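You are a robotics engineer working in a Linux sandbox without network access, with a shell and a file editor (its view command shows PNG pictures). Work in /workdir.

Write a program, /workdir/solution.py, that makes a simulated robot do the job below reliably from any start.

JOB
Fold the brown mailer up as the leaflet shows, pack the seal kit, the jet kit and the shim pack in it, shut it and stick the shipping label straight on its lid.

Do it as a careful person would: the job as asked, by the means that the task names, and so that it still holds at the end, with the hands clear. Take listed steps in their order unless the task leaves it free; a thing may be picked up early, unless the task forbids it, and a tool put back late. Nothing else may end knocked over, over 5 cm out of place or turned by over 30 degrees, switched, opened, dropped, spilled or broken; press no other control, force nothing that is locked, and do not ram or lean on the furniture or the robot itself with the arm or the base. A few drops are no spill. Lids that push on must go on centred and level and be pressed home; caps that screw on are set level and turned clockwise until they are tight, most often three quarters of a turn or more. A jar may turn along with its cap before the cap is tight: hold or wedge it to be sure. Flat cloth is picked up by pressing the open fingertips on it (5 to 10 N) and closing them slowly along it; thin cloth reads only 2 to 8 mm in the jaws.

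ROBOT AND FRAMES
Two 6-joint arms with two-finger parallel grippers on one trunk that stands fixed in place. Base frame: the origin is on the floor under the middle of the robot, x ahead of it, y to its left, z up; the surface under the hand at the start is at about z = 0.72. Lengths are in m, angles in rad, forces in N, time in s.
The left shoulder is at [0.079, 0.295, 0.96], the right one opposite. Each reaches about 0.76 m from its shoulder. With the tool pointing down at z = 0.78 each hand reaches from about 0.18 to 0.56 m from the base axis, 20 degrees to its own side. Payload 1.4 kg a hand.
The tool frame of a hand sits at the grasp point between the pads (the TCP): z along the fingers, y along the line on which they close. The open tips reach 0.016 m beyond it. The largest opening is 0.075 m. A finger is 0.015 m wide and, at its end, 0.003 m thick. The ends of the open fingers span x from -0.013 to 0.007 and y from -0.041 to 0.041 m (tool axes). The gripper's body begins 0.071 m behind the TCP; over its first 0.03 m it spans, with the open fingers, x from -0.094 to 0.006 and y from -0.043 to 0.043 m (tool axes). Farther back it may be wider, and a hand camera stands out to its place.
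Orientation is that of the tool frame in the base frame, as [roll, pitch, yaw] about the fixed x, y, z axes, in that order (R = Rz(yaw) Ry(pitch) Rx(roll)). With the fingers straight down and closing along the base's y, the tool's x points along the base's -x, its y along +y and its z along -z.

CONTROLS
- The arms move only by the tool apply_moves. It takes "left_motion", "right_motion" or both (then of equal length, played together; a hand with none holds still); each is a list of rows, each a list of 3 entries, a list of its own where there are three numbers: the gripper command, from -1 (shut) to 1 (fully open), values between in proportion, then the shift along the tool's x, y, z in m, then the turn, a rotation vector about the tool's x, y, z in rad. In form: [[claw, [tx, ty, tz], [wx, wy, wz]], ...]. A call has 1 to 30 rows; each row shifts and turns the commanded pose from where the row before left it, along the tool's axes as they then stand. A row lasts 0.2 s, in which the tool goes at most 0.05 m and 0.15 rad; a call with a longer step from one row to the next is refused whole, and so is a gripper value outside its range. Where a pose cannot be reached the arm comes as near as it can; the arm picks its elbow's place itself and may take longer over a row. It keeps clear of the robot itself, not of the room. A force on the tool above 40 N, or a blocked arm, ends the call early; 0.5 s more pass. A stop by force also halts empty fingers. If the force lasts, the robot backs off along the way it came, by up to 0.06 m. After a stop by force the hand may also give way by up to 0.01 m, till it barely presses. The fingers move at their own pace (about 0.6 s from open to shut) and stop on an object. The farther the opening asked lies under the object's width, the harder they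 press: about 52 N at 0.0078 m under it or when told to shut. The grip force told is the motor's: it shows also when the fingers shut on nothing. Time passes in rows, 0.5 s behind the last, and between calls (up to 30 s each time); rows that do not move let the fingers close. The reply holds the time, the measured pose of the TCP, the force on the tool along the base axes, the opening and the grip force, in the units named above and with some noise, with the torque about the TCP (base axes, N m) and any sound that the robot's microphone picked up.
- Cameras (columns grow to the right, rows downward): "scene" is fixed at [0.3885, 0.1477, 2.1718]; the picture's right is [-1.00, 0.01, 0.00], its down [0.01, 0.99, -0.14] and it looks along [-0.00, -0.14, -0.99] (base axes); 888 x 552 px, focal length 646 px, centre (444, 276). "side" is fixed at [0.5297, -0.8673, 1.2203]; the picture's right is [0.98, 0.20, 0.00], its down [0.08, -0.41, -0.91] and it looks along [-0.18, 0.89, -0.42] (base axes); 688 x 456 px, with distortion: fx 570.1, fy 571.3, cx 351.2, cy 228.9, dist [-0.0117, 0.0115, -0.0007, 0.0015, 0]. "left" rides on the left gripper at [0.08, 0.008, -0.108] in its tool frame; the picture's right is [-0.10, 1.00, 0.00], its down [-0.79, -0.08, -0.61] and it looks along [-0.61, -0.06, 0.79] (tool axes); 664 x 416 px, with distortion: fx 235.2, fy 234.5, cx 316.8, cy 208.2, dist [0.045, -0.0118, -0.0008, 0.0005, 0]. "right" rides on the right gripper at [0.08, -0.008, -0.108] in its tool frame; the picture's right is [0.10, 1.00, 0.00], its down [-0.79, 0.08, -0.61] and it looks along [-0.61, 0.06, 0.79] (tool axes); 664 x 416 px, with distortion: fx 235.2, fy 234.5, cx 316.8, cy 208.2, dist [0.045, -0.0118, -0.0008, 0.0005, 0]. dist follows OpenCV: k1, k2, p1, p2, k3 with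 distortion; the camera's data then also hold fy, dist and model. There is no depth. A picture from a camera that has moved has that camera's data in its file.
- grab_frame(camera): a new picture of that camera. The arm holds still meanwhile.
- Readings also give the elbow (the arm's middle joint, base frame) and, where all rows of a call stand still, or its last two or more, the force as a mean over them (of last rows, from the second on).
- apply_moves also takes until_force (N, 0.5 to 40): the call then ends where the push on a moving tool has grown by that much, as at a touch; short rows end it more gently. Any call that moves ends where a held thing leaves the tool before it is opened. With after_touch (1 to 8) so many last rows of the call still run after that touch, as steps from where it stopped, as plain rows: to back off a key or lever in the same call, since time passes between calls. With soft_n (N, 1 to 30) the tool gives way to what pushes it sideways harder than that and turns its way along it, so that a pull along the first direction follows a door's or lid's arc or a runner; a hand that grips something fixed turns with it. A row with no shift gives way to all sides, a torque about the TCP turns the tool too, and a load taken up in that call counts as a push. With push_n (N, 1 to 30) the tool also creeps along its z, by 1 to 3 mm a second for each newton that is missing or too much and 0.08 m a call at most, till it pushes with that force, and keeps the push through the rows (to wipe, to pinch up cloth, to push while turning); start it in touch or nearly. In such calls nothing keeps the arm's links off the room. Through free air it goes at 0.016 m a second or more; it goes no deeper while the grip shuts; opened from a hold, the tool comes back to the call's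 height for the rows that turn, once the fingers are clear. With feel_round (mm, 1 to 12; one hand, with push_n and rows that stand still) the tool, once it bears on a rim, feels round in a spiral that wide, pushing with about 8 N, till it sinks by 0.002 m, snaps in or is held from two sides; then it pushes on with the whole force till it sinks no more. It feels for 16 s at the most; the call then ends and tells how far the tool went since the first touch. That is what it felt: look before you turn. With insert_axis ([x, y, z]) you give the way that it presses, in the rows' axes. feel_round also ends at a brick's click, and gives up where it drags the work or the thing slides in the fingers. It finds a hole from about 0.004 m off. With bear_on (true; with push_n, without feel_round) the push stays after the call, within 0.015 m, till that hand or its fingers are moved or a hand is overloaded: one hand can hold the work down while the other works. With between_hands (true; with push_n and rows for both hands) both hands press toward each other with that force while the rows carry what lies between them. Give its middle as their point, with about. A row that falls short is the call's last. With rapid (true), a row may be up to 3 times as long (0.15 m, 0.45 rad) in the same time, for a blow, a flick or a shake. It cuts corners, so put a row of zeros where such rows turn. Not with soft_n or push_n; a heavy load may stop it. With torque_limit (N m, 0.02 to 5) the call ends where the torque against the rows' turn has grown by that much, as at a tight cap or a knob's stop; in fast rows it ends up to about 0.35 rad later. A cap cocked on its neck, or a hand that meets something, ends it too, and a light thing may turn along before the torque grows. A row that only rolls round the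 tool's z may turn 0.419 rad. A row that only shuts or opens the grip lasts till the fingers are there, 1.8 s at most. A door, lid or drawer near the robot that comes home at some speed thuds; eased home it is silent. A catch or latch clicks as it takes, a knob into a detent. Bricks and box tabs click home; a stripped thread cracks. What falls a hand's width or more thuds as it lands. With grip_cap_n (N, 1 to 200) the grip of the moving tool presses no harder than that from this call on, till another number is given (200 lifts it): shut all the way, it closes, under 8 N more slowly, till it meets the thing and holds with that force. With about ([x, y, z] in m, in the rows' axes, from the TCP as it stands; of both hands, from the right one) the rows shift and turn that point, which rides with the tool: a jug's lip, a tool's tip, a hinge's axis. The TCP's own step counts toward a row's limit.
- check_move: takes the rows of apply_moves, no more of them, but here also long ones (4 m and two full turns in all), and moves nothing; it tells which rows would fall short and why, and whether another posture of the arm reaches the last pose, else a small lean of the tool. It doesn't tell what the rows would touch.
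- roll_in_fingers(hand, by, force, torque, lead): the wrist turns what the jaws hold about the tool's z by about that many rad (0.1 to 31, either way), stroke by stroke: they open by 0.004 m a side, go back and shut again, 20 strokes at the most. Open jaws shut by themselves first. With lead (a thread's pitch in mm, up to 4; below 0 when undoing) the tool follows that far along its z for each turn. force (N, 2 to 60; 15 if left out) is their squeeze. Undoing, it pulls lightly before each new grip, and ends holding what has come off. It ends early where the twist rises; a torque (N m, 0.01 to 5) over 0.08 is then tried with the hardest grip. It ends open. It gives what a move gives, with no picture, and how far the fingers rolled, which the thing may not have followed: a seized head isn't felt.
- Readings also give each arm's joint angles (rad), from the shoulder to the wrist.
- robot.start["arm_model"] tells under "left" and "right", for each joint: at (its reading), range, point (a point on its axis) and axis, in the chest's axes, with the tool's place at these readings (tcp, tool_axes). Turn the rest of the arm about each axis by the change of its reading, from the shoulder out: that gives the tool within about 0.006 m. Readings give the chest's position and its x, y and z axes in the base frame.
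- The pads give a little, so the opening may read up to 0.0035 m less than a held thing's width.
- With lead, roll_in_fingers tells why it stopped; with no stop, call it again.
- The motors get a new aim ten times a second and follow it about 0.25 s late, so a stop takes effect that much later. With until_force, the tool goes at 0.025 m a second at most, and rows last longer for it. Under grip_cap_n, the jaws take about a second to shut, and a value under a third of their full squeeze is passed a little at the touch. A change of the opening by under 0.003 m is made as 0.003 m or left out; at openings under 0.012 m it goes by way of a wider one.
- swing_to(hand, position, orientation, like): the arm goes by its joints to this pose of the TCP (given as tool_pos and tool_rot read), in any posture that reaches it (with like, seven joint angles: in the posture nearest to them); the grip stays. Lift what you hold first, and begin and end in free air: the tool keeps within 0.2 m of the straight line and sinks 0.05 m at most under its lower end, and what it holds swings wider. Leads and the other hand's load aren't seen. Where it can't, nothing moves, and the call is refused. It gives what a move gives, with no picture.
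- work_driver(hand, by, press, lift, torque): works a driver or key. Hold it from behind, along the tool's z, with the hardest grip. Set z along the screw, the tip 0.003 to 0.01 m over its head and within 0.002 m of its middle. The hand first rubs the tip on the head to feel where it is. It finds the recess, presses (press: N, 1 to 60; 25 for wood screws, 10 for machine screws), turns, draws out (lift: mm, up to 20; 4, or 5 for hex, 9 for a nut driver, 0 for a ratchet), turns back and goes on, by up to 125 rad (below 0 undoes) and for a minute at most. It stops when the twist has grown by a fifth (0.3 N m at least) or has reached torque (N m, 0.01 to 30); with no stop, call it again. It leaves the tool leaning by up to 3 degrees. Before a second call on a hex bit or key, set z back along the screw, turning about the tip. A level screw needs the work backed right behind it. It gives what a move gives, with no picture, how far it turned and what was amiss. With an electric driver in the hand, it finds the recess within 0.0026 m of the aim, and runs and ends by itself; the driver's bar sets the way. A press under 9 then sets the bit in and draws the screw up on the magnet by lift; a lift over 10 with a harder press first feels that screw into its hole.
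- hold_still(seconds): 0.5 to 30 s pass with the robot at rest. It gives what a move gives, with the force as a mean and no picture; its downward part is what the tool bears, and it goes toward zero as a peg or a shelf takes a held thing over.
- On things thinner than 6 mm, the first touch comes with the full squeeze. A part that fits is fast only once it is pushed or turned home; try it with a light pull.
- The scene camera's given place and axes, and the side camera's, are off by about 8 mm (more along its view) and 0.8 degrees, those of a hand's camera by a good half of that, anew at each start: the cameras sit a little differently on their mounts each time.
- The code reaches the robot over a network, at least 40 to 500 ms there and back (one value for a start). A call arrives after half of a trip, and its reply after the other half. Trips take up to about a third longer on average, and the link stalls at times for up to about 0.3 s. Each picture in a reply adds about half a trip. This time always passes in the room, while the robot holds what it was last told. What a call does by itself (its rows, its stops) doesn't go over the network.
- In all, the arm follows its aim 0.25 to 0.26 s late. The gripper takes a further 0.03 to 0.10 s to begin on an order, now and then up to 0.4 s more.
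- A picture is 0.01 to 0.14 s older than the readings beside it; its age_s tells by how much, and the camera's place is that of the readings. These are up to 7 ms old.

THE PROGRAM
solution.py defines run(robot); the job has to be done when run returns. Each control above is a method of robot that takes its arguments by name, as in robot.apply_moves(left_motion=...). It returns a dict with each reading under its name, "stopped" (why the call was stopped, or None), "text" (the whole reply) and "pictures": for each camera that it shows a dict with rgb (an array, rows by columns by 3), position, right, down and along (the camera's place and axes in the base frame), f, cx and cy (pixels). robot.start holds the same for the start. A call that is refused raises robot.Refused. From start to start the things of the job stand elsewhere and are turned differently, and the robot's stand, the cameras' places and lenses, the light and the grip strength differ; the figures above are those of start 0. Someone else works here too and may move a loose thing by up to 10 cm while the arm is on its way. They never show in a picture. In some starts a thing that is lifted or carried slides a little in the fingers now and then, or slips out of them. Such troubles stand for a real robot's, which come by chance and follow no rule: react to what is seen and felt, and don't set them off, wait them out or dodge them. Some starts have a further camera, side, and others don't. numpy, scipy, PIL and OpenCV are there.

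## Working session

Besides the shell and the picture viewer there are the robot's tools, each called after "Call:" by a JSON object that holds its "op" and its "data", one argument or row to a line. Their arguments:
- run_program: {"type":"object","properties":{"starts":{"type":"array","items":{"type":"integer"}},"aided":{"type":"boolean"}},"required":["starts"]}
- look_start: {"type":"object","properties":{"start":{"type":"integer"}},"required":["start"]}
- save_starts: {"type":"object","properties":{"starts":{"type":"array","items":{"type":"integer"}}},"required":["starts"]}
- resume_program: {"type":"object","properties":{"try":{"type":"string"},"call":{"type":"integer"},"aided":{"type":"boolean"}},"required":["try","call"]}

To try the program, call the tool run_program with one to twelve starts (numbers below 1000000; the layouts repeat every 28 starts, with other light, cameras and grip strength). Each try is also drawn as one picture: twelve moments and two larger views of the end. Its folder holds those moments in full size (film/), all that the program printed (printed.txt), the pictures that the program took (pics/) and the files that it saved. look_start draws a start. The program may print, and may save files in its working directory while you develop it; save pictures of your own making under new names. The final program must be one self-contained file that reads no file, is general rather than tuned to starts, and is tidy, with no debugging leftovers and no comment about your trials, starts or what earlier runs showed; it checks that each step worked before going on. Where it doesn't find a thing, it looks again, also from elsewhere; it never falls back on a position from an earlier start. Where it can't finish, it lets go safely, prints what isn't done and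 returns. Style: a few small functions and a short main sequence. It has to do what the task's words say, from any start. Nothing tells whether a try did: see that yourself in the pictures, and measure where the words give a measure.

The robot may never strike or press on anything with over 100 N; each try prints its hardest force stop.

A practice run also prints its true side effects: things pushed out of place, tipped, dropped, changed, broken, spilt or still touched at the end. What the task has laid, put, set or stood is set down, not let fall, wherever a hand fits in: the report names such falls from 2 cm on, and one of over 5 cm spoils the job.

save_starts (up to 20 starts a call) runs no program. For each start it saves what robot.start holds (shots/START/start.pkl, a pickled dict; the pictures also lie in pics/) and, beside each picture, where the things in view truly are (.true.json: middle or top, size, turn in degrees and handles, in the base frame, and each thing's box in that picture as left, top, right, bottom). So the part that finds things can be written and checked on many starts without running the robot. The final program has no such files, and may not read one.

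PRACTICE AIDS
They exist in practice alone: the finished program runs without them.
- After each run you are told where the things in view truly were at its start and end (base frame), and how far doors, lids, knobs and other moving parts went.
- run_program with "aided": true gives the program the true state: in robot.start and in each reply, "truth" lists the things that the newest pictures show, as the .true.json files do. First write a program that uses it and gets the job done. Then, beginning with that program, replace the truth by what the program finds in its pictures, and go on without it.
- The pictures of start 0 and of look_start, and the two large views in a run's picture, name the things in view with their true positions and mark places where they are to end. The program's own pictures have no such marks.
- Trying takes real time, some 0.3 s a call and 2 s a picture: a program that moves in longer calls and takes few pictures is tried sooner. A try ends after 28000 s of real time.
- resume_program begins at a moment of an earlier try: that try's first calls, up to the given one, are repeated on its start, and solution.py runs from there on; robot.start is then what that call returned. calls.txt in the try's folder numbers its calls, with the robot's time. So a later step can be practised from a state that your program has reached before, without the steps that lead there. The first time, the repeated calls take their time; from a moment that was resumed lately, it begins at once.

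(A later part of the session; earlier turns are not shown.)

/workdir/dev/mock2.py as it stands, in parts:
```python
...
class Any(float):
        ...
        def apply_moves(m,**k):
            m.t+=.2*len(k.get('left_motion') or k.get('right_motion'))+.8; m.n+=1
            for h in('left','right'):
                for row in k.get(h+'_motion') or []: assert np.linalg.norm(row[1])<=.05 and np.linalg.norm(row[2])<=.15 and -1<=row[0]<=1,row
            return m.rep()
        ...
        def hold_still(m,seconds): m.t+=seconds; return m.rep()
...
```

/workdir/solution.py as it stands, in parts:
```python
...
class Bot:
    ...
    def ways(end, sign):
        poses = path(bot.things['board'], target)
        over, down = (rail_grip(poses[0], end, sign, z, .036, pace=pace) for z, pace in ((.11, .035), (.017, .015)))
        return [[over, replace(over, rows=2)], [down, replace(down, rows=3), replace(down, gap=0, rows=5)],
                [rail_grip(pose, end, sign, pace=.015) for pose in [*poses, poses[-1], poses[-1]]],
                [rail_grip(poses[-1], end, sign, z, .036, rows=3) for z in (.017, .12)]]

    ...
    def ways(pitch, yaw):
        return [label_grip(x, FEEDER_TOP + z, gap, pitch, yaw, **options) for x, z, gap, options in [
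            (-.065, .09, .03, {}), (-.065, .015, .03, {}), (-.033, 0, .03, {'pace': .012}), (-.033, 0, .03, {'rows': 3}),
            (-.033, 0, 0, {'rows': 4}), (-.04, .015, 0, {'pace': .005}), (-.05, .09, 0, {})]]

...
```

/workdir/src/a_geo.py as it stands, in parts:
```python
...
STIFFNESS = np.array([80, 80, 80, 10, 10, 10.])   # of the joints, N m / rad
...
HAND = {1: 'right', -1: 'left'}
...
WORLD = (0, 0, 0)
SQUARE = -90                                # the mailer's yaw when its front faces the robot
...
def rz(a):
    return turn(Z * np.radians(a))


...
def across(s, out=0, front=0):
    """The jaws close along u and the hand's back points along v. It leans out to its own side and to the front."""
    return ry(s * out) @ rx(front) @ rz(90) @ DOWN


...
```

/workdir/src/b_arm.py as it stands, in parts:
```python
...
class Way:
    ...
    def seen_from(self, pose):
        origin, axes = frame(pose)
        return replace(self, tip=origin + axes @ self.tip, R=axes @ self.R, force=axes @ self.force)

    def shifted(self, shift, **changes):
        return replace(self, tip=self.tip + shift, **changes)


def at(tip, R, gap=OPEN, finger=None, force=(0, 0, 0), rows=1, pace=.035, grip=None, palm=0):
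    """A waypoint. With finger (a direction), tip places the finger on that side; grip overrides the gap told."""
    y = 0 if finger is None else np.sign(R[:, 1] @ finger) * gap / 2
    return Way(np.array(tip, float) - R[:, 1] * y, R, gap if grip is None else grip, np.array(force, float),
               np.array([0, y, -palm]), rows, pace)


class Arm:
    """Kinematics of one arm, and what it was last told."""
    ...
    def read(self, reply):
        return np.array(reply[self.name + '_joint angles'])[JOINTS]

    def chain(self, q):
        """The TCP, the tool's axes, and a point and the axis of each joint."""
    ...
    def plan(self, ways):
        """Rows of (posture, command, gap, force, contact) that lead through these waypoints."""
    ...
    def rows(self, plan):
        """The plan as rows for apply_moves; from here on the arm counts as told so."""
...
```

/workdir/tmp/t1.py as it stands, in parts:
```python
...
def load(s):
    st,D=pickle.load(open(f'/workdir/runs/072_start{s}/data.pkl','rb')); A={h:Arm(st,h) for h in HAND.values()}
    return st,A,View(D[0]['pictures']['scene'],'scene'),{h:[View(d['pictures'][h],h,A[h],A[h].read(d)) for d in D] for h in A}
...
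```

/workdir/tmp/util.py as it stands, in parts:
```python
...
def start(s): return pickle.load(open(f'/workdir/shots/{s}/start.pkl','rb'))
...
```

Call:
{"op": "run_program", "data": {
  "starts": [24,3,18,13],
  "aided": true
}}

```text
start 24: the program ran to its end; ended at 331 s after 163 calls; force stops 0; side effects: post box front is still touched; picture: runs/077_start24/film.png
truly, at the start (base frame, m): brown mailer middle [0.377, -0.019, 0.721], turned -99.0 degrees; seal kit middle [0.435, 0.419, 0.74], turned -98.0 degrees; brown mailer inside top [0.381, -0.02, 0.723], turned -99.0 degrees; jet kit middle [0.593, 0.397, 0.74], turned -98.0 degrees; shim pack middle [0.514, 0.408, 0.74], turned -98.0 degrees; shipping label middle [0.529, -0.328, 0.795], turned -68.0 degrees; label feeder middle [0.564, -0.314, 0.757], turned -68.0 degrees; brown mailer right inner wall middle [0.344, -0.233, 0.721], turned to 0.0 degrees (shut 90.0, open 0.0); brown mailer right wall top middle [0.35, -0.195, 0.721], turned to 0.0 degrees (shut 90.0, open 0.0); brown mailer right outer wall middle [0.356, -0.157, 0.721], turned to 0.0 degrees (shut 90.0, open 0.0); brown mailer right back ear middle [0.452, -0.16, 0.721], turned to 0.0 degrees (shut 90.0, open 0.0); brown mailer right lid wing middle [0.55, -0.166, 0.721], turned to 0.0 degrees (shut 90.0, open 0.0); brown mailer right front ear middle [0.263, -0.131, 0.721], turned to -0.0 degrees (shut 90.0, open 0.0); parts order board middle [0.512, 0.398, 0.734], turned 172.0 degrees; brown mailer left inner wall middle [0.41, 0.194, 0.721], turned to 0.0 degrees (shut 90.0, open 0.0)
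truly, at the end (base frame, m): brown mailer middle [0.374, 0.021, 0.721], turned -89.0 degrees; seal kit middle [0.402, 0.453, 0.74], turned -100.0 degrees; brown mailer inside top [0.378, 0.021, 0.723], turned -89.0 degrees; jet kit middle [0.56, 0.426, 0.74], turned -100.0 degrees; shim pack middle [0.481, 0.439, 0.74], turned -100.0 degrees; shipping label middle [0.529, -0.328, 0.795], turned -68.0 degrees; brown mailer front wall middle [0.335, 0.021, 0.749], turned to 129.0 degrees (shut 90.0, open 0.0); brown mailer left front ear middle [0.332, 0.148, 0.748], turned to 0.1 degrees (shut 90.0, open 0.0); brown mailer left back ear middle [0.446, 0.122, 0.764], turned to 90.3 degrees (shut 90.0, open 0.0); brown mailer left outer wall middle [0.372, 0.16, 0.722], turned to 0.0 degrees (shut 90.0, open 0.0); brown mailer back wall middle [0.465, 0.023, 0.742], turned to 35.4 degrees (shut 90.0, open 0.0); brown mailer left wall top middle [0.372, 0.199, 0.722], turned to 0.1 degrees (shut 90.0, open 0.0); brown mailer right back ear middle [0.449, -0.077, 0.764], turned to 91.9 degrees (shut 90.0, open 0.0); brown mailer right front ear middle [0.336, -0.107, 0.748], turned to 0.1 degrees (shut 90.0, open 0.0); brown mailer left inner wall middle [0.371, 0.234, 0.736], turned to 24.8 degrees (shut 90.0, open 0.0); brown mailer right outer wall middle [0.376, -0.118, 0.721], turned to -0.0 degrees (shut 90.0, open 0.0)
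truly, parts that move: brown mailer right inner wall turns from 90 (shut) to 0 (open) degrees: 0 at the start, 0 to 60.1 on the way, 26.4 at the end; brown mailer right wall top turns from 90 (shut) to 0 (open) degrees: 0 at the start, -0.1 to 5.2 on the way, 0 at the end; brown mailer right outer wall turns from 90 (shut) to 0 (open) degrees: 0 at the start, 0 to 0.2 on the way, -0 at the end; brown mailer right back ear turns from 90 (shut) to 0 (open) degrees: 0 at the start, 0 to 172 on the way, 91.9 at the end; brown mailer right lid wing turns from 90 (shut) to 0 (open) degrees: 0 at the start, 0 to 0.1 on the way, 0.1 at the end; brown mailer right front ear turns from 90 (shut) to 0 (open) degrees: -0 at the start, -0 to 0.1 on the way, 0.1 at the end; brown mailer left inner wall turns from 90 (shut) to 0 (open) degrees: 0 at the start, 0 to 57.9 on the way, 24.8 at the end; brown mailer left wall top turns from 90 (shut) to 0 (open) degrees: 0 at the start, -0.1 to 7 on the way, 0.1 at the end
FAILED step 6 the left hand cannot reach 161 327

start 3: the program ran to its end; ended at 191 s after 95 calls; force stops 0; side effects: post board was pushed out of place; post box back is still touched; picture: runs/077_start3/film.png
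truly, at the start (base frame, m): brown mailer middle [0.275, -0.105, 0.721], turned -89.0 degrees; seal kit middle [0.385, 0.393, 0.74], turned 178.0 degrees; brown mailer inside top [0.279, -0.105, 0.723], turned -89.0 degrees; jet kit middle [0.379, 0.233, 0.74], turned 178.0 degrees; shim pack middle [0.382, 0.313, 0.74], turned 178.0 degrees; shipping label middle [0.471, -0.33, 0.795], turned -95.0 degrees; brown mailer left inner wall middle [0.271, 0.111, 0.721], turned to 0.0 degrees (shut 90.0, open 0.0); parts order board middle [0.372, 0.314, 0.734], turned 88.0 degrees; brown mailer back wall middle [0.372, -0.103, 0.721], turned to -0.0 degrees (shut 90.0, open 0.0); brown mailer left wall top middle [0.272, 0.073, 0.721], turned to 0.0 degrees (shut 90.0, open 0.0); brown mailer left back ear middle [0.368, 0.025, 0.721], turned to 0.0 degrees (shut 90.0, open 0.0); brown mailer left outer wall middle [0.273, 0.034, 0.721], turned to 0.0 degrees (shut 90.0, open 0.0); brown mailer front wall middle [0.179, -0.107, 0.721], turned to 0.0 degrees (shut 90.0, open 0.0); brown mailer right back ear middle [0.373, -0.23, 0.721], turned to 0.0 degrees (shut 90.0, open 0.0); brown mailer right outer wall middle [0.278, -0.244, 0.721], turned to 0.0 degrees (shut 90.0, open 0.0); brown mailer lid middle [0.468, -0.101, 0.721], turned to -0.0 degrees (shut 90.0, open 0.0)
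truly, at the end (base frame, m): brown mailer middle [0.321, 0.081, 0.722], turned -91.0 degrees; seal kit middle [0.375, 0.48, 0.74], turned -124.0 degrees; brown mailer inside top [0.325, 0.081, 0.723], turned -91.0 degrees; jet kit middle [0.508, 0.39, 0.74], turned -124.0 degrees; shim pack middle [0.441, 0.435, 0.74], turned -124.0 degrees; shipping label middle [0.471, -0.33, 0.795], turned -95.0 degrees; brown mailer right back ear middle [0.414, -0.046, 0.732], turned to 22.1 degrees (shut 90.0, open 0.0); brown mailer right outer wall middle [0.318, -0.058, 0.722], turned to 0.0 degrees (shut 90.0, open 0.0); brown mailer back wall middle [0.418, 0.08, 0.721], turned to -0.0 degrees (shut 90.0, open 0.0); brown mailer right lid wing middle [0.511, -0.041, 0.722], turned to 0.0 degrees (shut 90.0, open 0.0); brown mailer right wall top middle [0.317, -0.096, 0.722], turned to 0.3 degrees (shut 90.0, open 0.0); brown mailer right inner wall middle [0.317, -0.133, 0.733], turned to 18.0 degrees (shut 90.0, open 0.0); brown mailer lid middle [0.513, 0.078, 0.721], turned to 0.0 degrees (shut 90.0, open 0.0); brown mailer right front ear middle [0.223, -0.044, 0.722], turned to 0.0 degrees (shut 90.0, open 0.0); brown mailer front wall middle [0.224, 0.083, 0.722], turned to 0.0 degrees (shut 90.0, open 0.0); brown mailer left inner wall middle [0.325, 0.295, 0.736], turned to 23.8 degrees (shut 90.0, open 0.0)
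truly, parts that move: brown mailer left inner wall turns from 90 (shut) to 0 (open) degrees: 0 at the start, 0 to 55.1 on the way, 23.8 at the end; brown mailer back wall turns from 90 (shut) to 0 (open) degrees: -0 at the start, -0 to -0 on the way, -0 at the end; brown mailer left wall top turns from 90 (shut) to 0 (open) degrees: 0 at the start, 0 to 6.5 on the way, -0 at the end; brown mailer left back ear turns from 90 (shut) to 0 (open) degrees: 0 at the start, 0 to 0 on the way, 0 at the end; brown mailer left outer wall turns from 90 (shut) to 0 (open) degrees: 0 at the start, 0 to 0 on the way, 0 at the end; brown mailer front wall turns from 90 (shut) to 0 (open) degrees: 0 at the start, 0 to 0 on the way, 0 at the end; brown mailer right back ear turns from 90 (shut) to 0 (open) degrees: 0 at the start, 0 to 49.5 on the way, 22.1 at the end; brown mailer right outer wall turns from 90 (shut) to 0 (open) degrees: 0 at the start, -0.1 to 0 on the way, 0 at the end
FAILED step 4 the right hand cannot reach 93 187

start 18: the program ran to its end; ended at 989 s after 408 calls; force stops 0; side effects: post board was pushed out of place; picture: runs/077_start18/film.png
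truly, at the start (base frame, m): brown mailer middle [0.414, -0.129, 0.721], turned -58.0 degrees; seal kit middle [0.602, 0.241, 0.74], turned 95.0 degrees; brown mailer inside top [0.418, -0.127, 0.723], turned -58.0 degrees; jet kit middle [0.442, 0.226, 0.74], turned 95.0 degrees; shim pack middle [0.522, 0.234, 0.74], turned 95.0 degrees; shipping label middle [0.57, -0.438, 0.795], turned -74.0 degrees; brown mailer left inner wall middle [0.301, 0.055, 0.721], turned to 0.0 degrees (shut 90.0, open 0.0); brown mailer left wall top middle [0.321, 0.022, 0.721], turned to 0.0 degrees (shut 90.0, open 0.0); brown mailer left outer wall middle [0.341, -0.011, 0.721], turned to 0.0 degrees (shut 90.0, open 0.0); brown mailer left back ear middle [0.429, 0.03, 0.721], turned to 0.0 degrees (shut 90.0, open 0.0); brown mailer left front ear middle [0.266, -0.071, 0.721], turned to -0.0 degrees (shut 90.0, open 0.0); brown mailer left lid wing middle [0.516, 0.073, 0.721], turned to 0.0 degrees (shut 90.0, open 0.0); brown mailer back wall middle [0.497, -0.078, 0.721], turned to -0.0 degrees (shut 90.0, open 0.0); parts order board middle [0.521, 0.243, 0.734], turned 5.0 degrees; brown mailer front wall middle [0.332, -0.18, 0.721], turned to 0.0 degrees (shut 90.0, open 0.0); brown mailer lid middle [0.578, -0.028, 0.721], turned to -0.0 degrees (shut 90.0, open 0.0)
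truly, at the end (base frame, m): brown mailer middle [0.448, -0.081, 0.721], turned -109.0 degrees; seal kit middle [0.426, -0.13, 0.731], turned -20.0 degrees; brown mailer inside top [0.452, -0.082, 0.723], turned -109.0 degrees; jet kit middle [0.461, -0.02, 0.731], turned -19.0 degrees; shim pack middle [0.444, -0.073, 0.731], turned -19.0 degrees; shipping label middle [0.57, -0.438, 0.795], turned -74.0 degrees; brown mailer right lid wing middle [0.445, -0.181, 0.85], turned to 81.4 degrees (shut 90.0, open 0.0); brown mailer right wall top middle [0.415, -0.176, 0.793], turned to 85.0 degrees (shut 90.0, open 0.0); brown mailer tuck flap middle [0.469, -0.088, 0.929], turned to 52.4 degrees (shut 90.0, open 0.0); brown mailer lid middle [0.501, -0.099, 0.852], turned to 5.8 degrees (shut 90.0, open 0.0); brown mailer right outer wall middle [0.414, -0.179, 0.757], turned to 89.6 degrees (shut 90.0, open 0.0); brown mailer right back ear middle [0.448, -0.187, 0.756], turned to 89.6 degrees (shut 90.0, open 0.0); brown mailer right inner wall middle [0.417, -0.172, 0.758], turned to 94.4 degrees (shut 90.0, open 0.0); brown mailer right front ear middle [0.383, -0.165, 0.756], turned to 89.6 degrees (shut 90.0, open 0.0); brown mailer back wall middle [0.506, -0.101, 0.757], turned to 89.8 degrees (shut 90.0, open 0.0); parts order board middle [0.47, 0.336, 0.734], turned -10.0 degrees
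truly, parts that move: brown mailer left inner wall turns from 90 (shut) to 0 (open) degrees: 0 at the start, 0 to 127.1 on the way, 98.8 at the end; brown mailer left wall top turns from 90 (shut) to 0 (open) degrees: 0 at the start, -0.2 to 87.1 on the way, 80.6 at the end; brown mailer left outer wall turns from 90 (shut) to 0 (open) degrees: 0 at the start, -0.1 to 90.4 on the way, 89.7 at the end; brown mailer left back ear turns from 90 (shut) to 0 (open) degrees: 0 at the start, 0 to 172 on the way, 89.6 at the end; brown mailer left front ear turns from 90 (shut) to 0 (open) degrees: -0 at the start, -78.6 to 165.9 on the way, 89.6 at the end; brown mailer left lid wing turns from 90 (shut) to 0 (open) degrees: 0 at the start, 0 to 147.9 on the way, 82.4 at the end; brown mailer back wall turns from 90 (shut) to 0 (open) degrees: -0 at the start, -0.3 to 92.2 on the way, 89.8 at the end; brown mailer front wall turns from 90 (shut) to 0 (open) degrees: 0 at the start, 0 to 161.3 on the way, 89.5 at the end
FAILED step 14 the lid does not stay shut 404 978

start 13: the program ran to its end; ended at 756 s after 364 calls; force stops 0; side effects: post board was pushed out of place; picture: runs/077_start13/film.png
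truly, at the start (base frame, m): brown mailer middle [0.332, 0.057, 0.721], turned -73.0 degrees; seal kit middle [0.541, 0.374, 0.74], turned 94.0 degrees; brown mailer inside top [0.336, 0.058, 0.723], turned -73.0 degrees; jet kit middle [0.381, 0.364, 0.74], turned 94.0 degrees; shim pack middle [0.461, 0.369, 0.74], turned 94.0 degrees; shipping label middle [0.431, -0.324, 0.795], turned -87.0 degrees; brown mailer front wall middle [0.239, 0.029, 0.721], turned to 0.0 degrees (shut 90.0, open 0.0); brown mailer right front ear middle [0.277, -0.093, 0.721], turned to -0.0 degrees (shut 90.0, open 0.0); brown mailer right outer wall middle [0.372, -0.076, 0.721], turned to 0.0 degrees (shut 90.0, open 0.0); brown mailer left inner wall middle [0.27, 0.264, 0.721], turned to 0.0 degrees (shut 90.0, open 0.0); parts order board middle [0.46, 0.379, 0.734], turned 4.0 degrees; brown mailer right wall top middle [0.383, -0.114, 0.721], turned to 0.0 degrees (shut 90.0, open 0.0); brown mailer left wall top middle [0.281, 0.227, 0.721], turned to 0.0 degrees (shut 90.0, open 0.0); brown mailer left front ear middle [0.203, 0.152, 0.721], turned to -0.0 degrees (shut 90.0, open 0.0); brown mailer back wall middle [0.425, 0.085, 0.721], turned to -0.0 degrees (shut 90.0, open 0.0); brown mailer left back ear middle [0.387, 0.206, 0.721], turned to 0.0 degrees (shut 90.0, open 0.0)
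truly, at the end (base frame, m): brown mailer middle [0.385, -0.159, 0.721], turned -89.0 degrees; seal kit middle [0.381, -0.205, 0.731], turned 8.0 degrees; brown mailer inside top [0.389, -0.159, 0.723], turned -89.0 degrees; jet kit middle [0.382, -0.092, 0.731], turned 5.0 degrees; shim pack middle [0.376, -0.141, 0.731], turned 5.0 degrees; shipping label middle [0.431, -0.324, 0.795], turned -87.0 degrees; brown mailer right lid wing middle [0.42, -0.256, 0.852], turned to 77.3 degrees (shut 90.0, open 0.0); brown mailer left lid wing middle [0.44, -0.039, 0.853], turned to 0.1 degrees (shut 90.0, open 0.0); brown mailer right wall top middle [0.388, -0.259, 0.793], turned to 80.9 degrees (shut 90.0, open 0.0); brown mailer right outer wall middle [0.388, -0.263, 0.757], turned to 89.7 degrees (shut 90.0, open 0.0); brown mailer left wall top middle [0.382, -0.059, 0.793], turned to 80.7 degrees (shut 90.0, open 0.0); brown mailer tuck flap middle [0.441, -0.158, 0.944], turned to -0.5 degrees (shut 90.0, open 0.0); brown mailer right inner wall middle [0.387, -0.256, 0.759], turned to 98.5 degrees (shut 90.0, open 0.0); brown mailer right front ear middle [0.353, -0.26, 0.756], turned to 89.6 degrees (shut 90.0, open 0.0); label feeder middle [0.469, -0.322, 0.757], turned -87.0 degrees; brown mailer right back ear middle [0.421, -0.258, 0.755], turned to 89.6 degrees (shut 90.0, open 0.0)
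truly, parts that move: brown mailer front wall turns from 90 (shut) to 0 (open) degrees: 0 at the start, 0 to 161.7 on the way, 89.5 at the end; brown mailer right front ear turns from 90 (shut) to 0 (open) degrees: -0 at the start, -78.9 to 162.9 on the way, 89.6 at the end; brown mailer right outer wall turns from 90 (shut) to 0 (open) degrees: 0 at the start, -0.2 to 90.4 on the way, 89.7 at the end; brown mailer left inner wall turns from 90 (shut) to 0 (open) degrees: 0 at the start, 0 to 111.9 on the way, 98.3 at the end; brown mailer right wall top turns from 90 (shut) to 0 (open) degrees: 0 at the start, -0.2 to 81.4 on the way, 80.9 at the end; brown mailer left wall top turns from 90 (shut) to 0 (open) degrees: 0 at the start, -0.4 to 85.2 on the way, 80.7 at the end; brown mailer left front ear turns from 90 (shut) to 0 (open) degrees: -0 at the start, -78.9 to 165.4 on the way, 89.6 at the end; brown mailer back wall turns from 90 (shut) to 0 (open) degrees: -0 at the start, -0.3 to 92.2 on the way, 90 at the end
FAILED step 13 the left wing does not fold 360 748
```

```bash
cd /workdir; dev/sm 077_start18 6 | cut -c1-150
```

```text
==== 6 fold the front wall call 153 sim 357 real 542
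   LOOK#13 pic58 421,-44/-90.0 moved 2,-1/0.2 err -3,1/-0.0 F 11>16(14?) rfe 0>-0(0) lfe 0>-0(0?)
   LOOK#14 pic61 442,-40/-90.2 moved 0,0/-0.2 err -3,1/-0.2
181 UPSET act/overfold_front_wall:1080 the right hand cannot reach M-0,11,1/-1
   LOOK#15 pic64 385,-37/-90.3 moved 22,-2/-0.1 err -2,-0/-0.3 F 129>44(44?) rfe -0>1(0) lfe -0>0(0)
   LOOK#16 pic67 436,-39/-90.2 moved -6,1/-0.2 err -2,1/-0.2
   LOOK#17 pic69 350,-32/-89.5 moved 13,6/0.8 err -4,3/-0.5
   LOOK#18 pic72 353,-34/-89.0 moved 2,-3/0.5 err -2,1/0.0 F 92>96(96?) rfe -40>-49(-44) lfe -40>-46(-44)
==== 7 fold the front ears call 214 sim 498 real 797
   raise missed the ear fold_front_ear/act:1124
   LOOK#19 pic75 353,-35/-88.9 moved -0,-0/0.0 err -2,0/0.1 rfe -49>-13(-13) F 96>96(96?)
   LOOK#20 pic78 353,-33/-88.9 moved 0,1/0.0 err -2,2/0.1 rfe 91>80(90) F 96>86(86?)
   LOOK#21 pic81 348,-33/-87.2 moved -5,0/1.7 err -2,1/-0.2 lfe 91>95(92) F 86>86(88?)
==== 8 square the blank again call 243 sim 593 real 950
   LOOK#22 pic84 401,-38/-89.5 moved 6,2/0.5 err -1,2/-0.5
==== 9 roll the left side call 252 sim 613 real 986
   LOOK#23 pic86 401,-36/-90.1 moved 1,3/-0.5 err -2,1/-0.1 B 83>81(82)
274 !! act/latch_side:1176  heard: click, click
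   LOOK#24 pic89 405,-30/-93.1 moved 4,5/-3.1 err -2,3/-0.1 low 90>90(90) lwt 85>88(86) liw 95>98(93) B 90>87(84?)
==== 10 roll the right side call 277 sim 673 real 1125
   LOOK#25 pic91 400,-34/-90.6 moved 5,-1/-0.6 err -2,2/-0.6
300 !! act/latch_side:1176  heard: click, click
   LOOK#26 pic94 404,-37/-88.3 moved 4,-2/2.3 err -1,1/-0.3 row 90>90(90) rwt 85>82(86) riw 95>95(94) B 90>89(88?)
==== 11 stand the box ready call 303 sim 735 real 1263
   LOOK#27 pic97 415,-6/-91.1 moved 0,-6/-1.1 err -3,3/-0.1 LID 0>0(-1?)
==== 12 pack the kits call 311 sim 757 real 1295
   SURVEY pic99 seal kit 544,314/81 err -3,2/1 z0.020 T0 jet kit 387,342/81 err -2,2/1 z0.020 T0 shim pack 465,328/80 err -3,2/0 z0.020 T0
    find_kit left pic100 544,315/80
   SURVEY pic102 seal kit 408,-63/-2 err -5,-1/0 z0.011 T0 jet kit 387,342/81 err -2,2/1 z0.020 T0 shim pack 465,328/80 err -3,2/0 z0.020 T0
   LOOK#28 pic105 415,-6/-91.1 moved 0,-0/-0.0 err -3,2/-0.1
    find_kit left pic106 386,344/80
   SURVEY pic108 seal kit 409,-63/-2 err -4,0/0 z0.011 T0 jet kit 409,47/-2 err -4,-2/0 z0.011 T0 shim pack 465,328/80 err -3,2/0 z0.020 T0
   LOOK#29 pic111 416,-7/-91.1 moved 1,-1/-0.0 err -3,2/-0.1
    find_kit left pic112 465,330/80
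   SURVEY pic114 seal kit 409,-64/-2 err -5,1/0 z0.011 T0 jet kit 409,49/-2 err -4,-1/0 z0.011 T0 shim pack 408,-6/0 err -4,-0/1 z0.011 T0
   LOOK#30 pic117 416,-7/-91.2 moved 0,-0/-0.0 err -3,2/-0.2
==== 13 fold the wings call 366 sim 890 real 1455
   LOOK#31 pic120 416,-9/-89.4 moved 0,-2/1.8 err -3,2/0.6 rw 84>95(82) LID 0>2(-1?)
   LOOK#32 pic123 416,-8/-90.8 moved 0,1/-1.4 err -3,2/0.2 lw 84>83(82) LID 2>3(0?)
==== 14 shut the lid call 388 sim 947 real 1574
   LOOK#33 pic126 446,-79/-108.9 moved 29,-71/-18.2 err -2,2/0.1 LID 90>8(6) TK 90>7(52)
==== FAILED 14 GiveUp('the lid does not stay shut')
TRUTH liw=99 lwt=81 low=90 lbe=90 lfe=90 lw=82 B=90 F=90 LID=6 rfe=90 row=90 rwt=85 riw=94 rbe=90 TK=52 rw=81
```

```bash
cd /workdir; dev/lg 077_start24 6 | tail -12 | cut -c1-150; echo; dev/lg 077_start3 4 | tail -12 | cut -c1-150
```

```text
146 298s drag:891 R 144,12,3 e-1,12,0 F-0,2,8 w0 L -145,15,5 e-0,15,2 F-0,4,7 w0 M-1,2,2/0
   LOOK#12 pic53 431,34/-90.3 moved -11,-1/-0.3 err -12,-2/-0.3
151 307s overfold_front_wall:1067 L -31,-97,25 e-1,-0,1 F-1,-2,-0 w50 M-3,14,2/0
152 310s overfold_front_wall:1069 L -26,-87,53 e4,5,4 F2,0,2 w3 M0,20,4/1/T2 B=37 F=52
153 311s overfold_front_wall:1075 L -28,-58,59 e2,4,2 F-1,-2,3 w3 M-1,19,2/1 F=87
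154 314s overfold_front_wall:1077 L -15,-137,60 e0,11,2 F0,3,3 w3 M13,-55,1/1 F=84
155 316s overfold_front_wall:1080 L -30,-19,48 e-0,6,4 F-0,-1,6 w3 M-2,18,1/1 F=128
   LOOK#13 pic55 362,14/-89.3 moved 7,-5/1.0 err -12,-7/-0.3
159 323s press:909 R 114,31,2 e-3,-5,-1 F2,-1,20 w75 M-7,12,1/0
159 UPSET overfold_front_wall:1084 the left hand cannot reach M-7,12,1/0
==== FAILED 6 Upset('the left hand cannot reach')
TRUTH riw=26 rwt=0 row=-0 rbe=92 rw=0 rfe=0 liw=25 lwt=0 lfe=0 low=0 lbe=90 lw=0 B=35 LID=-1 F=129

==== 4 fold the back ears call 83 sim 167 real 235
87 172s straddle:930 R 130,86,4 e-1,-4,1 F-2,1,5 w70 M3,6,2/-1
88 173s straddle:933 R 102,86,6 e-9,-4,2 F4,-5,2 w70 M-11,5,2/0
89 179s straddle:941 R 103,86,0 e13,-4,-1 F5,-1,20 w69 M-11,5,2/0 rbe=2
90 182s straddle:943 R 93,85,23 e11,-5,-2 F4,-1,18 w58 M-11,5,2/0 rbe=50
91 183s straddle:945 R 89,92,33 e8,2,8 F9,-4,2 w75 M-12,5,1/0 rbe=22
91 UPSET straddle:948 the right hand cannot reach M-12,5,1/0
==== FAILED 4 Upset('the right hand cannot reach')
TRUTH liw=24 B=-0 lwt=-0 lbe=0 low=0 F=0 rbe=22 row=0 LID=0 rwt=0 riw=18 rw=0 rfe=0 lw=0 TK=-0 lfe=0
```

```bash
cd /workdir; dev/lg 077_start18 13 14 | cut -c1-170; dev/sm 077_start13 6 | cut -c1-150
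```

```text
==== 13 fold the wings call 366 sim 890 real 1455
370 898s take_tuck:1334 L -33,64,237 e-3,3,0 F2,4,10 w2 M2,3,1/0
371 901s act:1361 R 140,106,141 e-0,2,-1 F0,1,2 w51 M2,3,1/0
372 904s act:1362 R 91,40,142 e-4,-2,-0 F1,-1,-1 w51 M2,2,1/-1 rw=96
373 906s act:1363 R 49,36,144 e-6,-6,2 F1,-0,1 w51 M2,2,2/-1 rw=129
374 909s act:1364 R 51,52,143 e-4,3,1 F-1,-2,-0 w34 M5,6,2/3 B=91 rw=147
375 913s act:1365 R 169,35,141 e-1,0,-2 F-1,-2,-0 w75 M4,4,1/2 rw=82
376 916s leave_tuck:1341 L -198,1,238 e2,1,-2 F-1,7,1 w50 M4,3,1/1
   LOOK#31 pic120 416,-9/-89.4 moved 0,-2/1.8 err -3,2/0.6 rw 84>95(82) LID 0>2(-1?)
381 927s take_tuck:1334 R 33,55,238 e3,0,1 F1,-2,8 w2 M2,3,2/-1 LID=2
382 929s act:1361 L -142,108,144 e-2,4,2 F-1,1,0 w53 M2,3,1/-1
383 932s act:1362 L -91,43,142 e3,1,0 F-2,6,-1 w53 M2,3,1/0 lw=94
384 934s act:1363 L -48,38,146 e7,-4,4 F-2,-2,0 w53 M2,3,2/0 lw=133
385 938s act:1364 L -50,54,146 e5,4,4 F1,-5,-0 w34 M-2,7,2/-5 lw=148
386 941s act:1365 L -170,33,141 e-0,-1,-1 F0,-1,-1 w75 M0,3,1/-2 lw=82 LID=0 TK=2
387 945s leave_tuck:1341 R 201,2,236 e1,1,-4 F0,2,-0 w50 M1,3,1/-2
   LOOK#32 pic123 416,-8/-90.8 moved 0,1/-1.4 err -3,2/0.2 lw 84>83(82) LID 2>3(0?)
==== 14 shut the lid call 388 sim 947 real 1574
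392 955s take_tuck:1334 R 32,54,236 e2,2,-1 F-0,-0,8 w2 M2,3,1/-0 LID=2
393 959s act:1386 R 29,8,202 e-1,-1,1 F2,-1,6 w2 M1,4,1/-0 LID=5 TK=74
394 962s act:1387 R 12,-21,153 e12,2,-9 F-2,2,2 w31 M-15,13,1/2 LID=20 TK=100
395 964s act:1388 R 9,-69,105 e9,-1,-11 F1,1,1 w30 L -145,61,180 e-0,2,3 F-1,-3,-0 w0 M-15,13,1/2 LID=4 TK=52
396 966s act:1390 L -32,34,90 e-7,-3,-6 F-2,1,2 w0 M69,32,1/-18 lw=84 LID=8 TK=76
397 968s act:1391 R 13,-54,87 e13,-0,-9 F1,0,0 w30 L -38,24,76 e-13,-13,-20 F-1,-1,2 w0 M71,32,1/-18 lw=82
398 971s act:1392 R 7,-52,64 e7,11,3 F1,-1,1 w30 L -37,23,75 e-12,-8,-11 F-1,3,8 w0 M71,32,1/-18
399 973s act:1393 R 19,-91,139 e-1,1,-2 F-0,0,-0 w30 L -39,23,73 e-14,-4,-1 F-2,0,20 w0 M71,32,1/-18 TK=52
400 975s act:1395 L -24,30,151 e1,2,-3 F-1,-1,-2 w0 M73,33,1/-18
   LOOK#33 pic126 446,-79/-108.9 moved 29,-71/-18.2 err -2,2/0.1 LID 90>8(6) TK 90>7(52)
==== FAILED 14 GiveUp('the lid does not stay shut')
TRUTH liw=99 lwt=81 low=90 lbe=90 lfe=90 lw=82 B=90 F=90 LID=6 rfe=90 row=90 rwt=85 riw=94 rbe=90 TK=52 rw=81
==== 6 fold the front wall call 134 sim 269 real 416
   LOOK#12 pic53 402,41/-90.8 moved 5,-0/-0.5 err -2,-4/0.2 F 11>16(14?) rfe 0>-2(0?) lfe 0>-0(0)
   LOOK#13 pic56 415,40/-91.8 moved 13,-1/-0.9 err -2,-4/-0.8 F 27>29(29?) rfe -2>-1(0) lfe -0>0(0)
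   LOOK#14 pic59 433,43/-90.6 moved -9,-0/-0.6 err -2,-3/-0.6
   LOOK#15 pic61 349,14/-91.2 moved 8,-7/-0.6 err -2,-6/-0.2
   LOOK#16 pic64 350,17/-91.4 moved 1,3/-0.2 err -1,-3/-0.4 F 92>96(96?) rfe -40>-44(-45) lfe -40>-44(-45)
==== 7 fold the front ears call 183 sim 371 real 618
   LOOK#17 pic67 351,17/-91.0 moved 1,0/0.4 err -1,-3/-0.0 rfe 91>80(90) F 96>87(86?)
   LOOK#18 pic70 348,19/-90.3 moved -3,2/0.8 err -1,-2/-0.3 lfe 91>76(91) F 87>87(87?)
==== 8 square the blank again call 201 sim 431 real 735
   LOOK#19 pic73 385,18/-90.7 moved -10,-2/-0.7 err -1,-3/-0.7
==== 9 roll the left side call 210 sim 449 real 762
   LOOK#20 pic75 385,19/-91.4 moved 0,1/-0.7 err -2,-4/-0.4 B 83>81(82)
228 !! act/latch_side:1176  heard: click, click
   LOOK#21 pic78 386,24/-93.4 moved 1,5/-2.0 err -2,-2/-0.4 low 90>89(90) lwt 85>85(85) liw 95>95(94) B 90>87(84?)
==== 10 roll the right side call 231 sim 494 real 858
   LOOK#22 pic80 392,168/-91.3 moved -3,-4/-1.3 err -2,-4/-0.3
252 !! act/latch_side:1176  heard: click, click
   LOOK#23 pic83 395,170/-89.3 moved 2,2/1.9 err -1,-4/-0.3 row 90>90(90?) rwt 85>82(81) riw 95>95(98?) B 90>88(88?)
==== 11 stand the box ready call 255 sim 554 real 1012
   LOOK#24 pic86 418,2/-90.5 moved 3,2/-0.5 err -2,-3/-0.5 LID 0>0(-0?)
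==== 12 pack the kits call 263 sim 576 real 1046
   SURVEY pic87 seal kit 520,414/-87 err -1,-6/0 z0.020 T0 jet kit 361,408/-87 err 0,-5/0 z0.020 T0 shim pack 441,411/-87 err 0,-5/0 z0.020 T0
    find_kit left pic88 523,417/-88
   SURVEY pic89 seal kit 410,-47/-1 err -5,-2/0 z0.011 T0 jet kit 361,408/-87 err 0,-5/0 z0.020 T0 shim pack 441,411/-87 err 0,-5/0 z0.020 T0
   LOOK#25 pic92 418,3/-90.5 moved 1,1/-0.0 err -2,-2/-0.5
    find_kit left pic93 362,411/-87
   SURVEY pic94 seal kit 409,-45/-1 err -4,-3/1 z0.011 T0 jet kit 413,63/-2 err -2,-4/0 z0.011 T0 shim pack 441,411/-87 err 0,-5/0 z0.020 T0
   LOOK#26 pic97 417,6/-91.8 moved -1,3/-1.3 err -2,-3/0.2
    find_kit left pic98 443,414/-88
   SURVEY pic99 seal kit 409,-45/-1 err -4,-3/1 z0.011 T0 jet kit 412,65/0 err -4,-5/2 z0.011 T0 shim pack 408,12/-1 err -2,-3/1 z0.011 T0
   LOOK#27 pic102 417,6/-91.8 moved 0,0/0.0 err -2,-3/0.2
==== 13 fold the wings call 310 sim 680 real 1172
318 !! fold_wing/act:1364 stopped in row 2 (right hand): the held thing left the tool; the commanded pose is now the 
318 UPSET fold_wing/act:1364 stopped in row 2 (right hand): the held  M-2,1,2/-0 rw=139
   LOOK#28 pic105 380,-161/-88.7 moved -37,-166/3.1 err -3,-1/0.3 rw 0>55(130) LID 0>-2(-2)
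328 UPSET act/take_tuck:1334 the left hand cannot reach M-1,3,13/-0/T7
   LOOK#29 pic108 380,-163/-88.9 moved 0,-2/-0.1 err -5,-4/0.1 rw 55>80(77) LID -2>4(1?)
336 UPSET act/take_tuck:1334 the right hand cannot reach M-3,5,1/-0
   LOOK#30 pic111 380,-162/-89.0 moved 0,0/-0.2 err -5,-3/-0.0 lw 0>3(0) LID 4>3(1?)
344 UPSET act/take_tuck:1334 the right hand cannot reach M-3,5,1/0
   LOOK#31 pic114 380,-162/-89.1 moved -0,-0/-0.1 err -5,-3/-0.1 lw 3>3(0) LID 3>4(1?)
352 UPSET act/take_tuck:1334 the right hand cannot reach M-3,5,1/0
   LOOK#32 pic117 380,-162/-89.1 moved -0,0/0.0 err -5,-3/-0.1 lw 3>3(0) LID 4>4(1?)
==== FAILED 13 GiveUp('the left wing does not fold')
TRUTH F=90 rfe=90 row=90 liw=98 rwt=81 lwt=81 lfe=90 B=90 lbe=90 low=90 riw=98 lw=0 LID=1 rbe=90 rw=77 TK=-0
```

```bash
cd /workdir
cat src/a_geo.py src/b_arm.py > solution.py; cat >> solution.py <<'EOF'
import pickle
def run(robot):
    rng = np.random.default_rng(1)
    arms = {s: Arm(robot.start, n) for s, n in HAND.items()}
    data = []
    def go(ways):
        plans = {s: arms[s].plan([w.seen_from(WORLD) for w in ways[s]]) for s in HAND}
        n = max(map(len, plans.values()))
        plans = {s: p + p[-1:] * (n - len(p)) for s, p in plans.items()}
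        r = robot.apply_moves(**{HAND[s] + '_motion': arms[s].rows(p) for s, p in plans.items()})
        rs = [r, robot.hold_still(seconds=1), robot.hold_still(seconds=3)]
        data.append(({s: arms[s].told for s in HAND}, [{k: v for k, v in x.items() if k not in ('pictures', 'truth')} for x in rs]))
        if r['stopped'] or 'short' in r['text']: print(r['text'][:300])
    for i in range(5):
        W = {s: at((rng.uniform(.32, .42), -s * rng.uniform(.1, .15), 0), rz(SQUARE) @ across(s, *rng.uniform([0, 5], [30, 30])), 0) for s in HAND}
        go({s: [W[s].shifted(.06 * Z)] for s in HAND})
        go({s: [W[s].shifted(.01 * Z), W[s].shifted(0, pace=.008), W[s].shifted(0, force=-12. * Z)] for s in HAND})
        go({s: [W[s].shifted(0, force=rng.uniform(-4, 4, 3) - 18 * Z)] for s in HAND})
        go({s: [W[s], W[s].shifted(.06 * Z)] for s in HAND})
    pickle.dump((data, {k: v for k, v in robot.start.items() if k != 'pictures'}), open('fric.pkl', 'wb'))
EOF
```

```text
(no output)
```

Call:
{"op": "run_program", "data": {
  "starts": [24],
  "aided": true
}}

```text
start 24: the program ran to its end; ended at 138 s after 60 calls; force stops 0; side effects: none; picture: runs/078_start24/film.png
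truly, at the start (base frame, m): brown mailer middle [0.377, -0.019, 0.721], turned -99.0 degrees; seal kit middle [0.435, 0.419, 0.74], turned -98.0 degrees; brown mailer inside top [0.381, -0.02, 0.723], turned -99.0 degrees; jet kit middle [0.593, 0.397, 0.74], turned -98.0 degrees; shim pack middle [0.514, 0.408, 0.74], turned -98.0 degrees; shipping label middle [0.529, -0.328, 0.795], turned -68.0 degrees; label feeder middle [0.564, -0.314, 0.757], turned -68.0 degrees; brown mailer right inner wall middle [0.344, -0.233, 0.721], turned to 0.0 degrees (shut 90.0, open 0.0); brown mailer right wall top middle [0.35, -0.195, 0.721], turned to 0.0 degrees (shut 90.0, open 0.0); brown mailer right outer wall middle [0.356, -0.157, 0.721], turned to 0.0 degrees (shut 90.0, open 0.0); brown mailer right back ear middle [0.452, -0.16, 0.721], turned to 0.0 degrees (shut 90.0, open 0.0); brown mailer right lid wing middle [0.55, -0.166, 0.721], turned to 0.0 degrees (shut 90.0, open 0.0); brown mailer right front ear middle [0.263, -0.131, 0.721], turned to -0.0 degrees (shut 90.0, open 0.0); parts order board middle [0.512, 0.398, 0.734], turned 172.0 degrees; brown mailer left inner wall middle [0.41, 0.194, 0.721], turned to 0.0 degrees (shut 90.0, open 0.0)
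truly, at the end (base frame, m): brown mailer middle [0.378, -0.019, 0.721], turned -99.0 degrees; seal kit middle [0.435, 0.419, 0.74], turned -98.0 degrees; brown mailer inside top [0.381, -0.02, 0.723], turned -99.0 degrees; jet kit middle [0.593, 0.397, 0.74], turned -98.0 degrees; shim pack middle [0.514, 0.408, 0.74], turned -98.0 degrees; shipping label middle [0.529, -0.328, 0.795], turned -68.0 degrees; brown mailer right outer wall middle [0.356, -0.157, 0.721], turned to -0.0 degrees (shut 90.0, open 0.0); brown mailer right back ear middle [0.452, -0.16, 0.722], turned to 0.0 degrees (shut 90.0, open 0.0); brown mailer left front ear middle [0.303, 0.122, 0.722], turned to 0.0 degrees (shut 90.0, open 0.0); brown mailer left outer wall middle [0.399, 0.118, 0.721], turned to -0.0 degrees (shut 90.0, open 0.0); brown mailer right wall top middle [0.35, -0.195, 0.722], turned to 0.1 degrees (shut 90.0, open 0.0); brown mailer left wall top middle [0.405, 0.157, 0.722], turned to 0.3 degrees (shut 90.0, open 0.0); brown mailer right inner wall middle [0.344, -0.233, 0.722], turned to -0.0 degrees (shut 90.0, open 0.0); brown mailer left inner wall middle [0.411, 0.194, 0.722], turned to 0.0 degrees (shut 90.0, open 0.0); brown mailer front wall middle [0.282, -0.004, 0.722], turned to 0.0 degrees (shut 90.0, open 0.0); brown mailer back wall middle [0.474, -0.034, 0.721], turned to -0.0 degrees (shut 90.0, open 0.0)
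truly, parts that move: brown mailer right inner wall turns from 90 (shut) to 0 (open) degrees: 0 at the start, 0 to 0 on the way, -0 at the end; brown mailer right wall top turns from 90 (shut) to 0 (open) degrees: 0 at the start, 0 to 0.1 on the way, 0.1 at the end; brown mailer right outer wall turns from 90 (shut) to 0 (open) degrees: 0 at the start, 0 to 0 on the way, -0 at the end; brown mailer right back ear turns from 90 (shut) to 0 (open) degrees: 0 at the start, 0 to 0 on the way, 0 at the end; brown mailer right lid wing turns from 90 (shut) to 0 (open) degrees: 0 at the start, 0 to 0 on the way, 0 at the end; brown mailer right front ear turns from 90 (shut) to 0 (open) degrees: -0 at the start, -0 to -0 on the way, 0 at the end; brown mailer left inner wall turns from 90 (shut) to 0 (open) degrees: 0 at the start, 0 to 0 on the way, 0 at the end; brown mailer left front ear turns from 90 (shut) to 0 (open) degrees: -0 at the start, -0 to -0 on the way, 0 at the end
time_s: 71.4
left_tool_pos: [0.3721, 0.1418, 0.7351]
left_tool_rot: [-2.779, 0.45, -2.981]
left_force: [2.7, -0.7, 14.1]
left_moment: [-0.09, 0.03, 0.01]
left_grip_width: 0.0
left_gripper_force: 39.1
left_joint angles: [0.363, 0.529, 0.0, 2.44, -0.389, 1.466, 0.469]
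left_elbow: [0.203, 0.2459, 1.187
```

```bash
cd /workdir; cat > tmp/fr.py <<'EOF'
import pickle, numpy as np, sys
exec(open('/workdir/src/a_geo.py').read()); exec(open('/workdir/src/b_arm.py').read())
np.set_printoptions(precision=2, suppress=True, linewidth=200)
data, start = pickle.load(open(f'/workdir/runs/078_start24/fric.pkl', 'rb'))
for d in data:
    if 'short' in d[1][0]['text']: print(d[1][0]['text'][-420:]); break
n = next((i for i, d in enumerate(data) if 'short' in d[1][0]['text']), len(data)); print(n, len(data))
for s in HAND:
    arm = Arm(start, HAND[s])
    for k in range(3):
        T, D, E = [], [], []
        for told, rs in data[:n]:
            r = rs[k]; q = arm.read(r); p, _, pts, ax = arm.chain(q)
            tq = np.cross(ax, p - pts) @ r[arm.name + '_force'] + ax @ r[arm.name + '_moment']
            T.append(tq); D.append(q - told[s]); E.append(arm.chain(q - tq / STIFFNESS)[0] - arm.chain(told[s])[0])
        T, D, E = map(np.array, (T, D, E))
        print(HAND[s], k, 'k', (T * T).sum(0) / (T * D).sum(0), 'res deg', np.degrees(D - T / STIFFNESS).std(0), 'tip mean', E.mean(0) * 1000, 'sd', E.std(0) * 1000)
EOF
python tmp/fr.py 2>&1 | grep -v Warn
```

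```text
_moment: [0.1, -0.02, 0.08]
right_grip_width: 0.0
right_gripper_force: 39.3
right_joint angles: [0.339, 0.545, 0.0, 2.253, 0.12, 1.363, 0.379]
right_elbow: [0.2082, -0.2478, 1.1859]
left joints allow a turn about the tool's z of: [2.618, -1.571]
right joints allow a turn about the tool's z of: [1.745, -2.618]
chest position: [-0.0002, 0.0, 0.9601]
chest axes: [[1.0, 0.0, 0.0002], [0.0, 1.0, 0.0], [-0.0002, 0.0, 1.0]]
10 20
right 0 k [113.71  73.31  92.08  10.23  15.66  14.31] res deg [0.29 0.45 0.31 1.45 0.93 0.37] tip mean [ 0.44 -2.15  0.25] sd [9.06 4.73 3.95]
right 1 k [69.04 73.77 95.42 10.64 12.23 10.49] res deg [0.19 0.28 0.21 1.26 0.56 0.24] tip mean [-1.01 -0.21  0.33] sd [5.97 4.29 2.15]
right 2 k [78.35 74.   96.8  10.6  13.56 11.92] res deg [0.1  0.26 0.23 1.02 0.54 0.18] tip mean [-1.83 -1.85 -0.04] sd [5.31 3.23 2.2 ]
left 0 k [1233.45   67.42   89.96   17.65   11.45   12.28] res deg [0.4  0.43 0.51 2.67 1.29 0.45] tip mean [ 4.69 -3.    3.52] sd [15.37  4.81  6.03]
left 1 k [200.87  73.97  77.55  10.07  10.76  10.6 ] res deg [0.17 0.31 0.3  0.97 0.64 0.18] tip mean [ 0.69 -0.36  0.19] sd [6.   2.29 2.68]
left 2 k [227.98  75.82  82.22  10.56  10.63  10.52] res deg [0.19 0.2  0.29 0.55 0.62 0.11] tip mean [-0.   -0.34  0.37] sd [3.47 1.54 1.37]
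```

```bash
cd /workdir; python - <<'EOF'
import pickle
data, start = pickle.load(open(f'/workdir/runs/078_start24/fric.pkl', 'rb'))
t = data[10][1][0]['text']; i = t.find('short'); print(t[max(0,i-200):i+250])
EOF
sed -n '/==== 13 /,$p' runs/077_start13/log.txt | head -22 | sed 's/ [a-z_]*\/\([a-z_]*:\)/ \1/' | cut -c1-170; sed -n 316,328p runs/077_start13/calls.txt
```

```text
ngles: [0.363, 0.529, 0.0, 2.44, -0.389, 1.466, 0.469]
left_elbow: [0.203, 0.2459, 1.1879]
left hand out of reach, approached as far as the arm can: row 2 (row 2: the arm would meet the robot's body; short by 0.004 m and 0.017 rad)
right_tool_pos: [0.3332, -0.1505, 0.7388]
right_tool_rot: [2.868, 0.133, 3.108]
right_force: [2.0, -1.4, 17.9]
right_moment: [0.1, -0.02, 0.08]
right_grip_width: 0.0
right_gripper_force: 39.3
right_joint angles: [0.339
==== 13 fold the wings call 310 sim 680 real 1172
314 686s take_tuck:1334 L -36,63,237 e-6,2,-0 F-3,-8,6 w2 M-3,2,2/-0
315 689s act:1361 R 144,106,146 e4,3,4 F1,-0,1 w53 M-3,2,1/-0
316 692s act:1362 R 92,41,142 e-3,-1,0 F2,2,1 w53 M-3,1,1/-0 rw=95
317 694s act:1363 R 50,37,147 e-5,-4,5 F1,-1,-2 w51 M-3,2,1/1 rw=128
318 !! act:1364 stopped in row 2 (right hand): the held thing left the tool; the commanded pose is now the 
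318 UPSET act:1364 stopped in row 2 (right hand): the held  M-2,1,2/-0 rw=139
319 698s back_off:640 R 59,34,158 e5,-8,-18 F-0,-4,-4 w54 M-0,-5,2/1 LID=-2 rw=123
320 699s back_off:641 R 58,33,158 e5,-9,-18 F0,1,-3 w54 M-0,-5,2/1
321 702s back_off:640 L -34,58,269 e0,-1,-1 F-2,-5,-1 w25 M-0,-5,2/1
322 703s back_off:641 L -34,58,269 e0,-1,-1 F-1,-2,-1 w25 M-0,-5,2/1
323 706s look:667 R 204,12,177 e-16,5,7 F-0,1,0 w51 L -221,-9,169 e-1,-2,-1 F0,-1,-0 w50 M166,-30,13/3/T7 rw=130
   LOOK#28 pic105 380,-161/-88.7 moved -37,-166/3.1 err -3,-1/0.3 rw 0>55(130) LID 0>-2(-2) cpu 0.8
   ck 323
328 UPSET take_tuck:1334 the left hand cannot reach M-1,3,13/-0/T7
329 712s back_off:640 R 36,42,204 e-2,-0,-3 F-1,0,-2 w63 M-6,8,1/4 LID=1 rw=77
330 712s back_off:641 R 36,41,204 e-2,-1,-3 F-1,1,-1 w63 M-6,8,1/4
331 715s back_off:640 L -386,42,196 e-0,-2,-3 F-1,-1,-1 w62 M-6,8,1/4
332 716s back_off:641 L -386,42,196 e0,-2,-4 F0,0,-1 w62 M-6,8,1/4
333 718s look:667 R 168,-2,172 e-1,2,2 F-0,1,1 w50 L -219,8,172 e1,3,2 F0,1,1 w50 M-1,5,1/-0
   LOOK#29 pic108 380,-163/-88.9 moved 0,-2/-0.1 err -5,-4/0.1 rw 55>80(77) LID -2>4(1?) cpu 0.8
   ck 333
316 691.7 s apply_moves
317 693.9 s apply_moves
318 695.3 s apply_moves
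319 698.2 s apply_moves
320 699.0 s apply_moves
321 702.1 s apply_moves
322 703.0 s apply_moves
323 705.6 s apply_moves
324 706.5 s swing_to
325 707.4 s swing_to
326 707.5 s grab_frame
327 707.7 s grab_frame
328 708.0 s grab_frame
```

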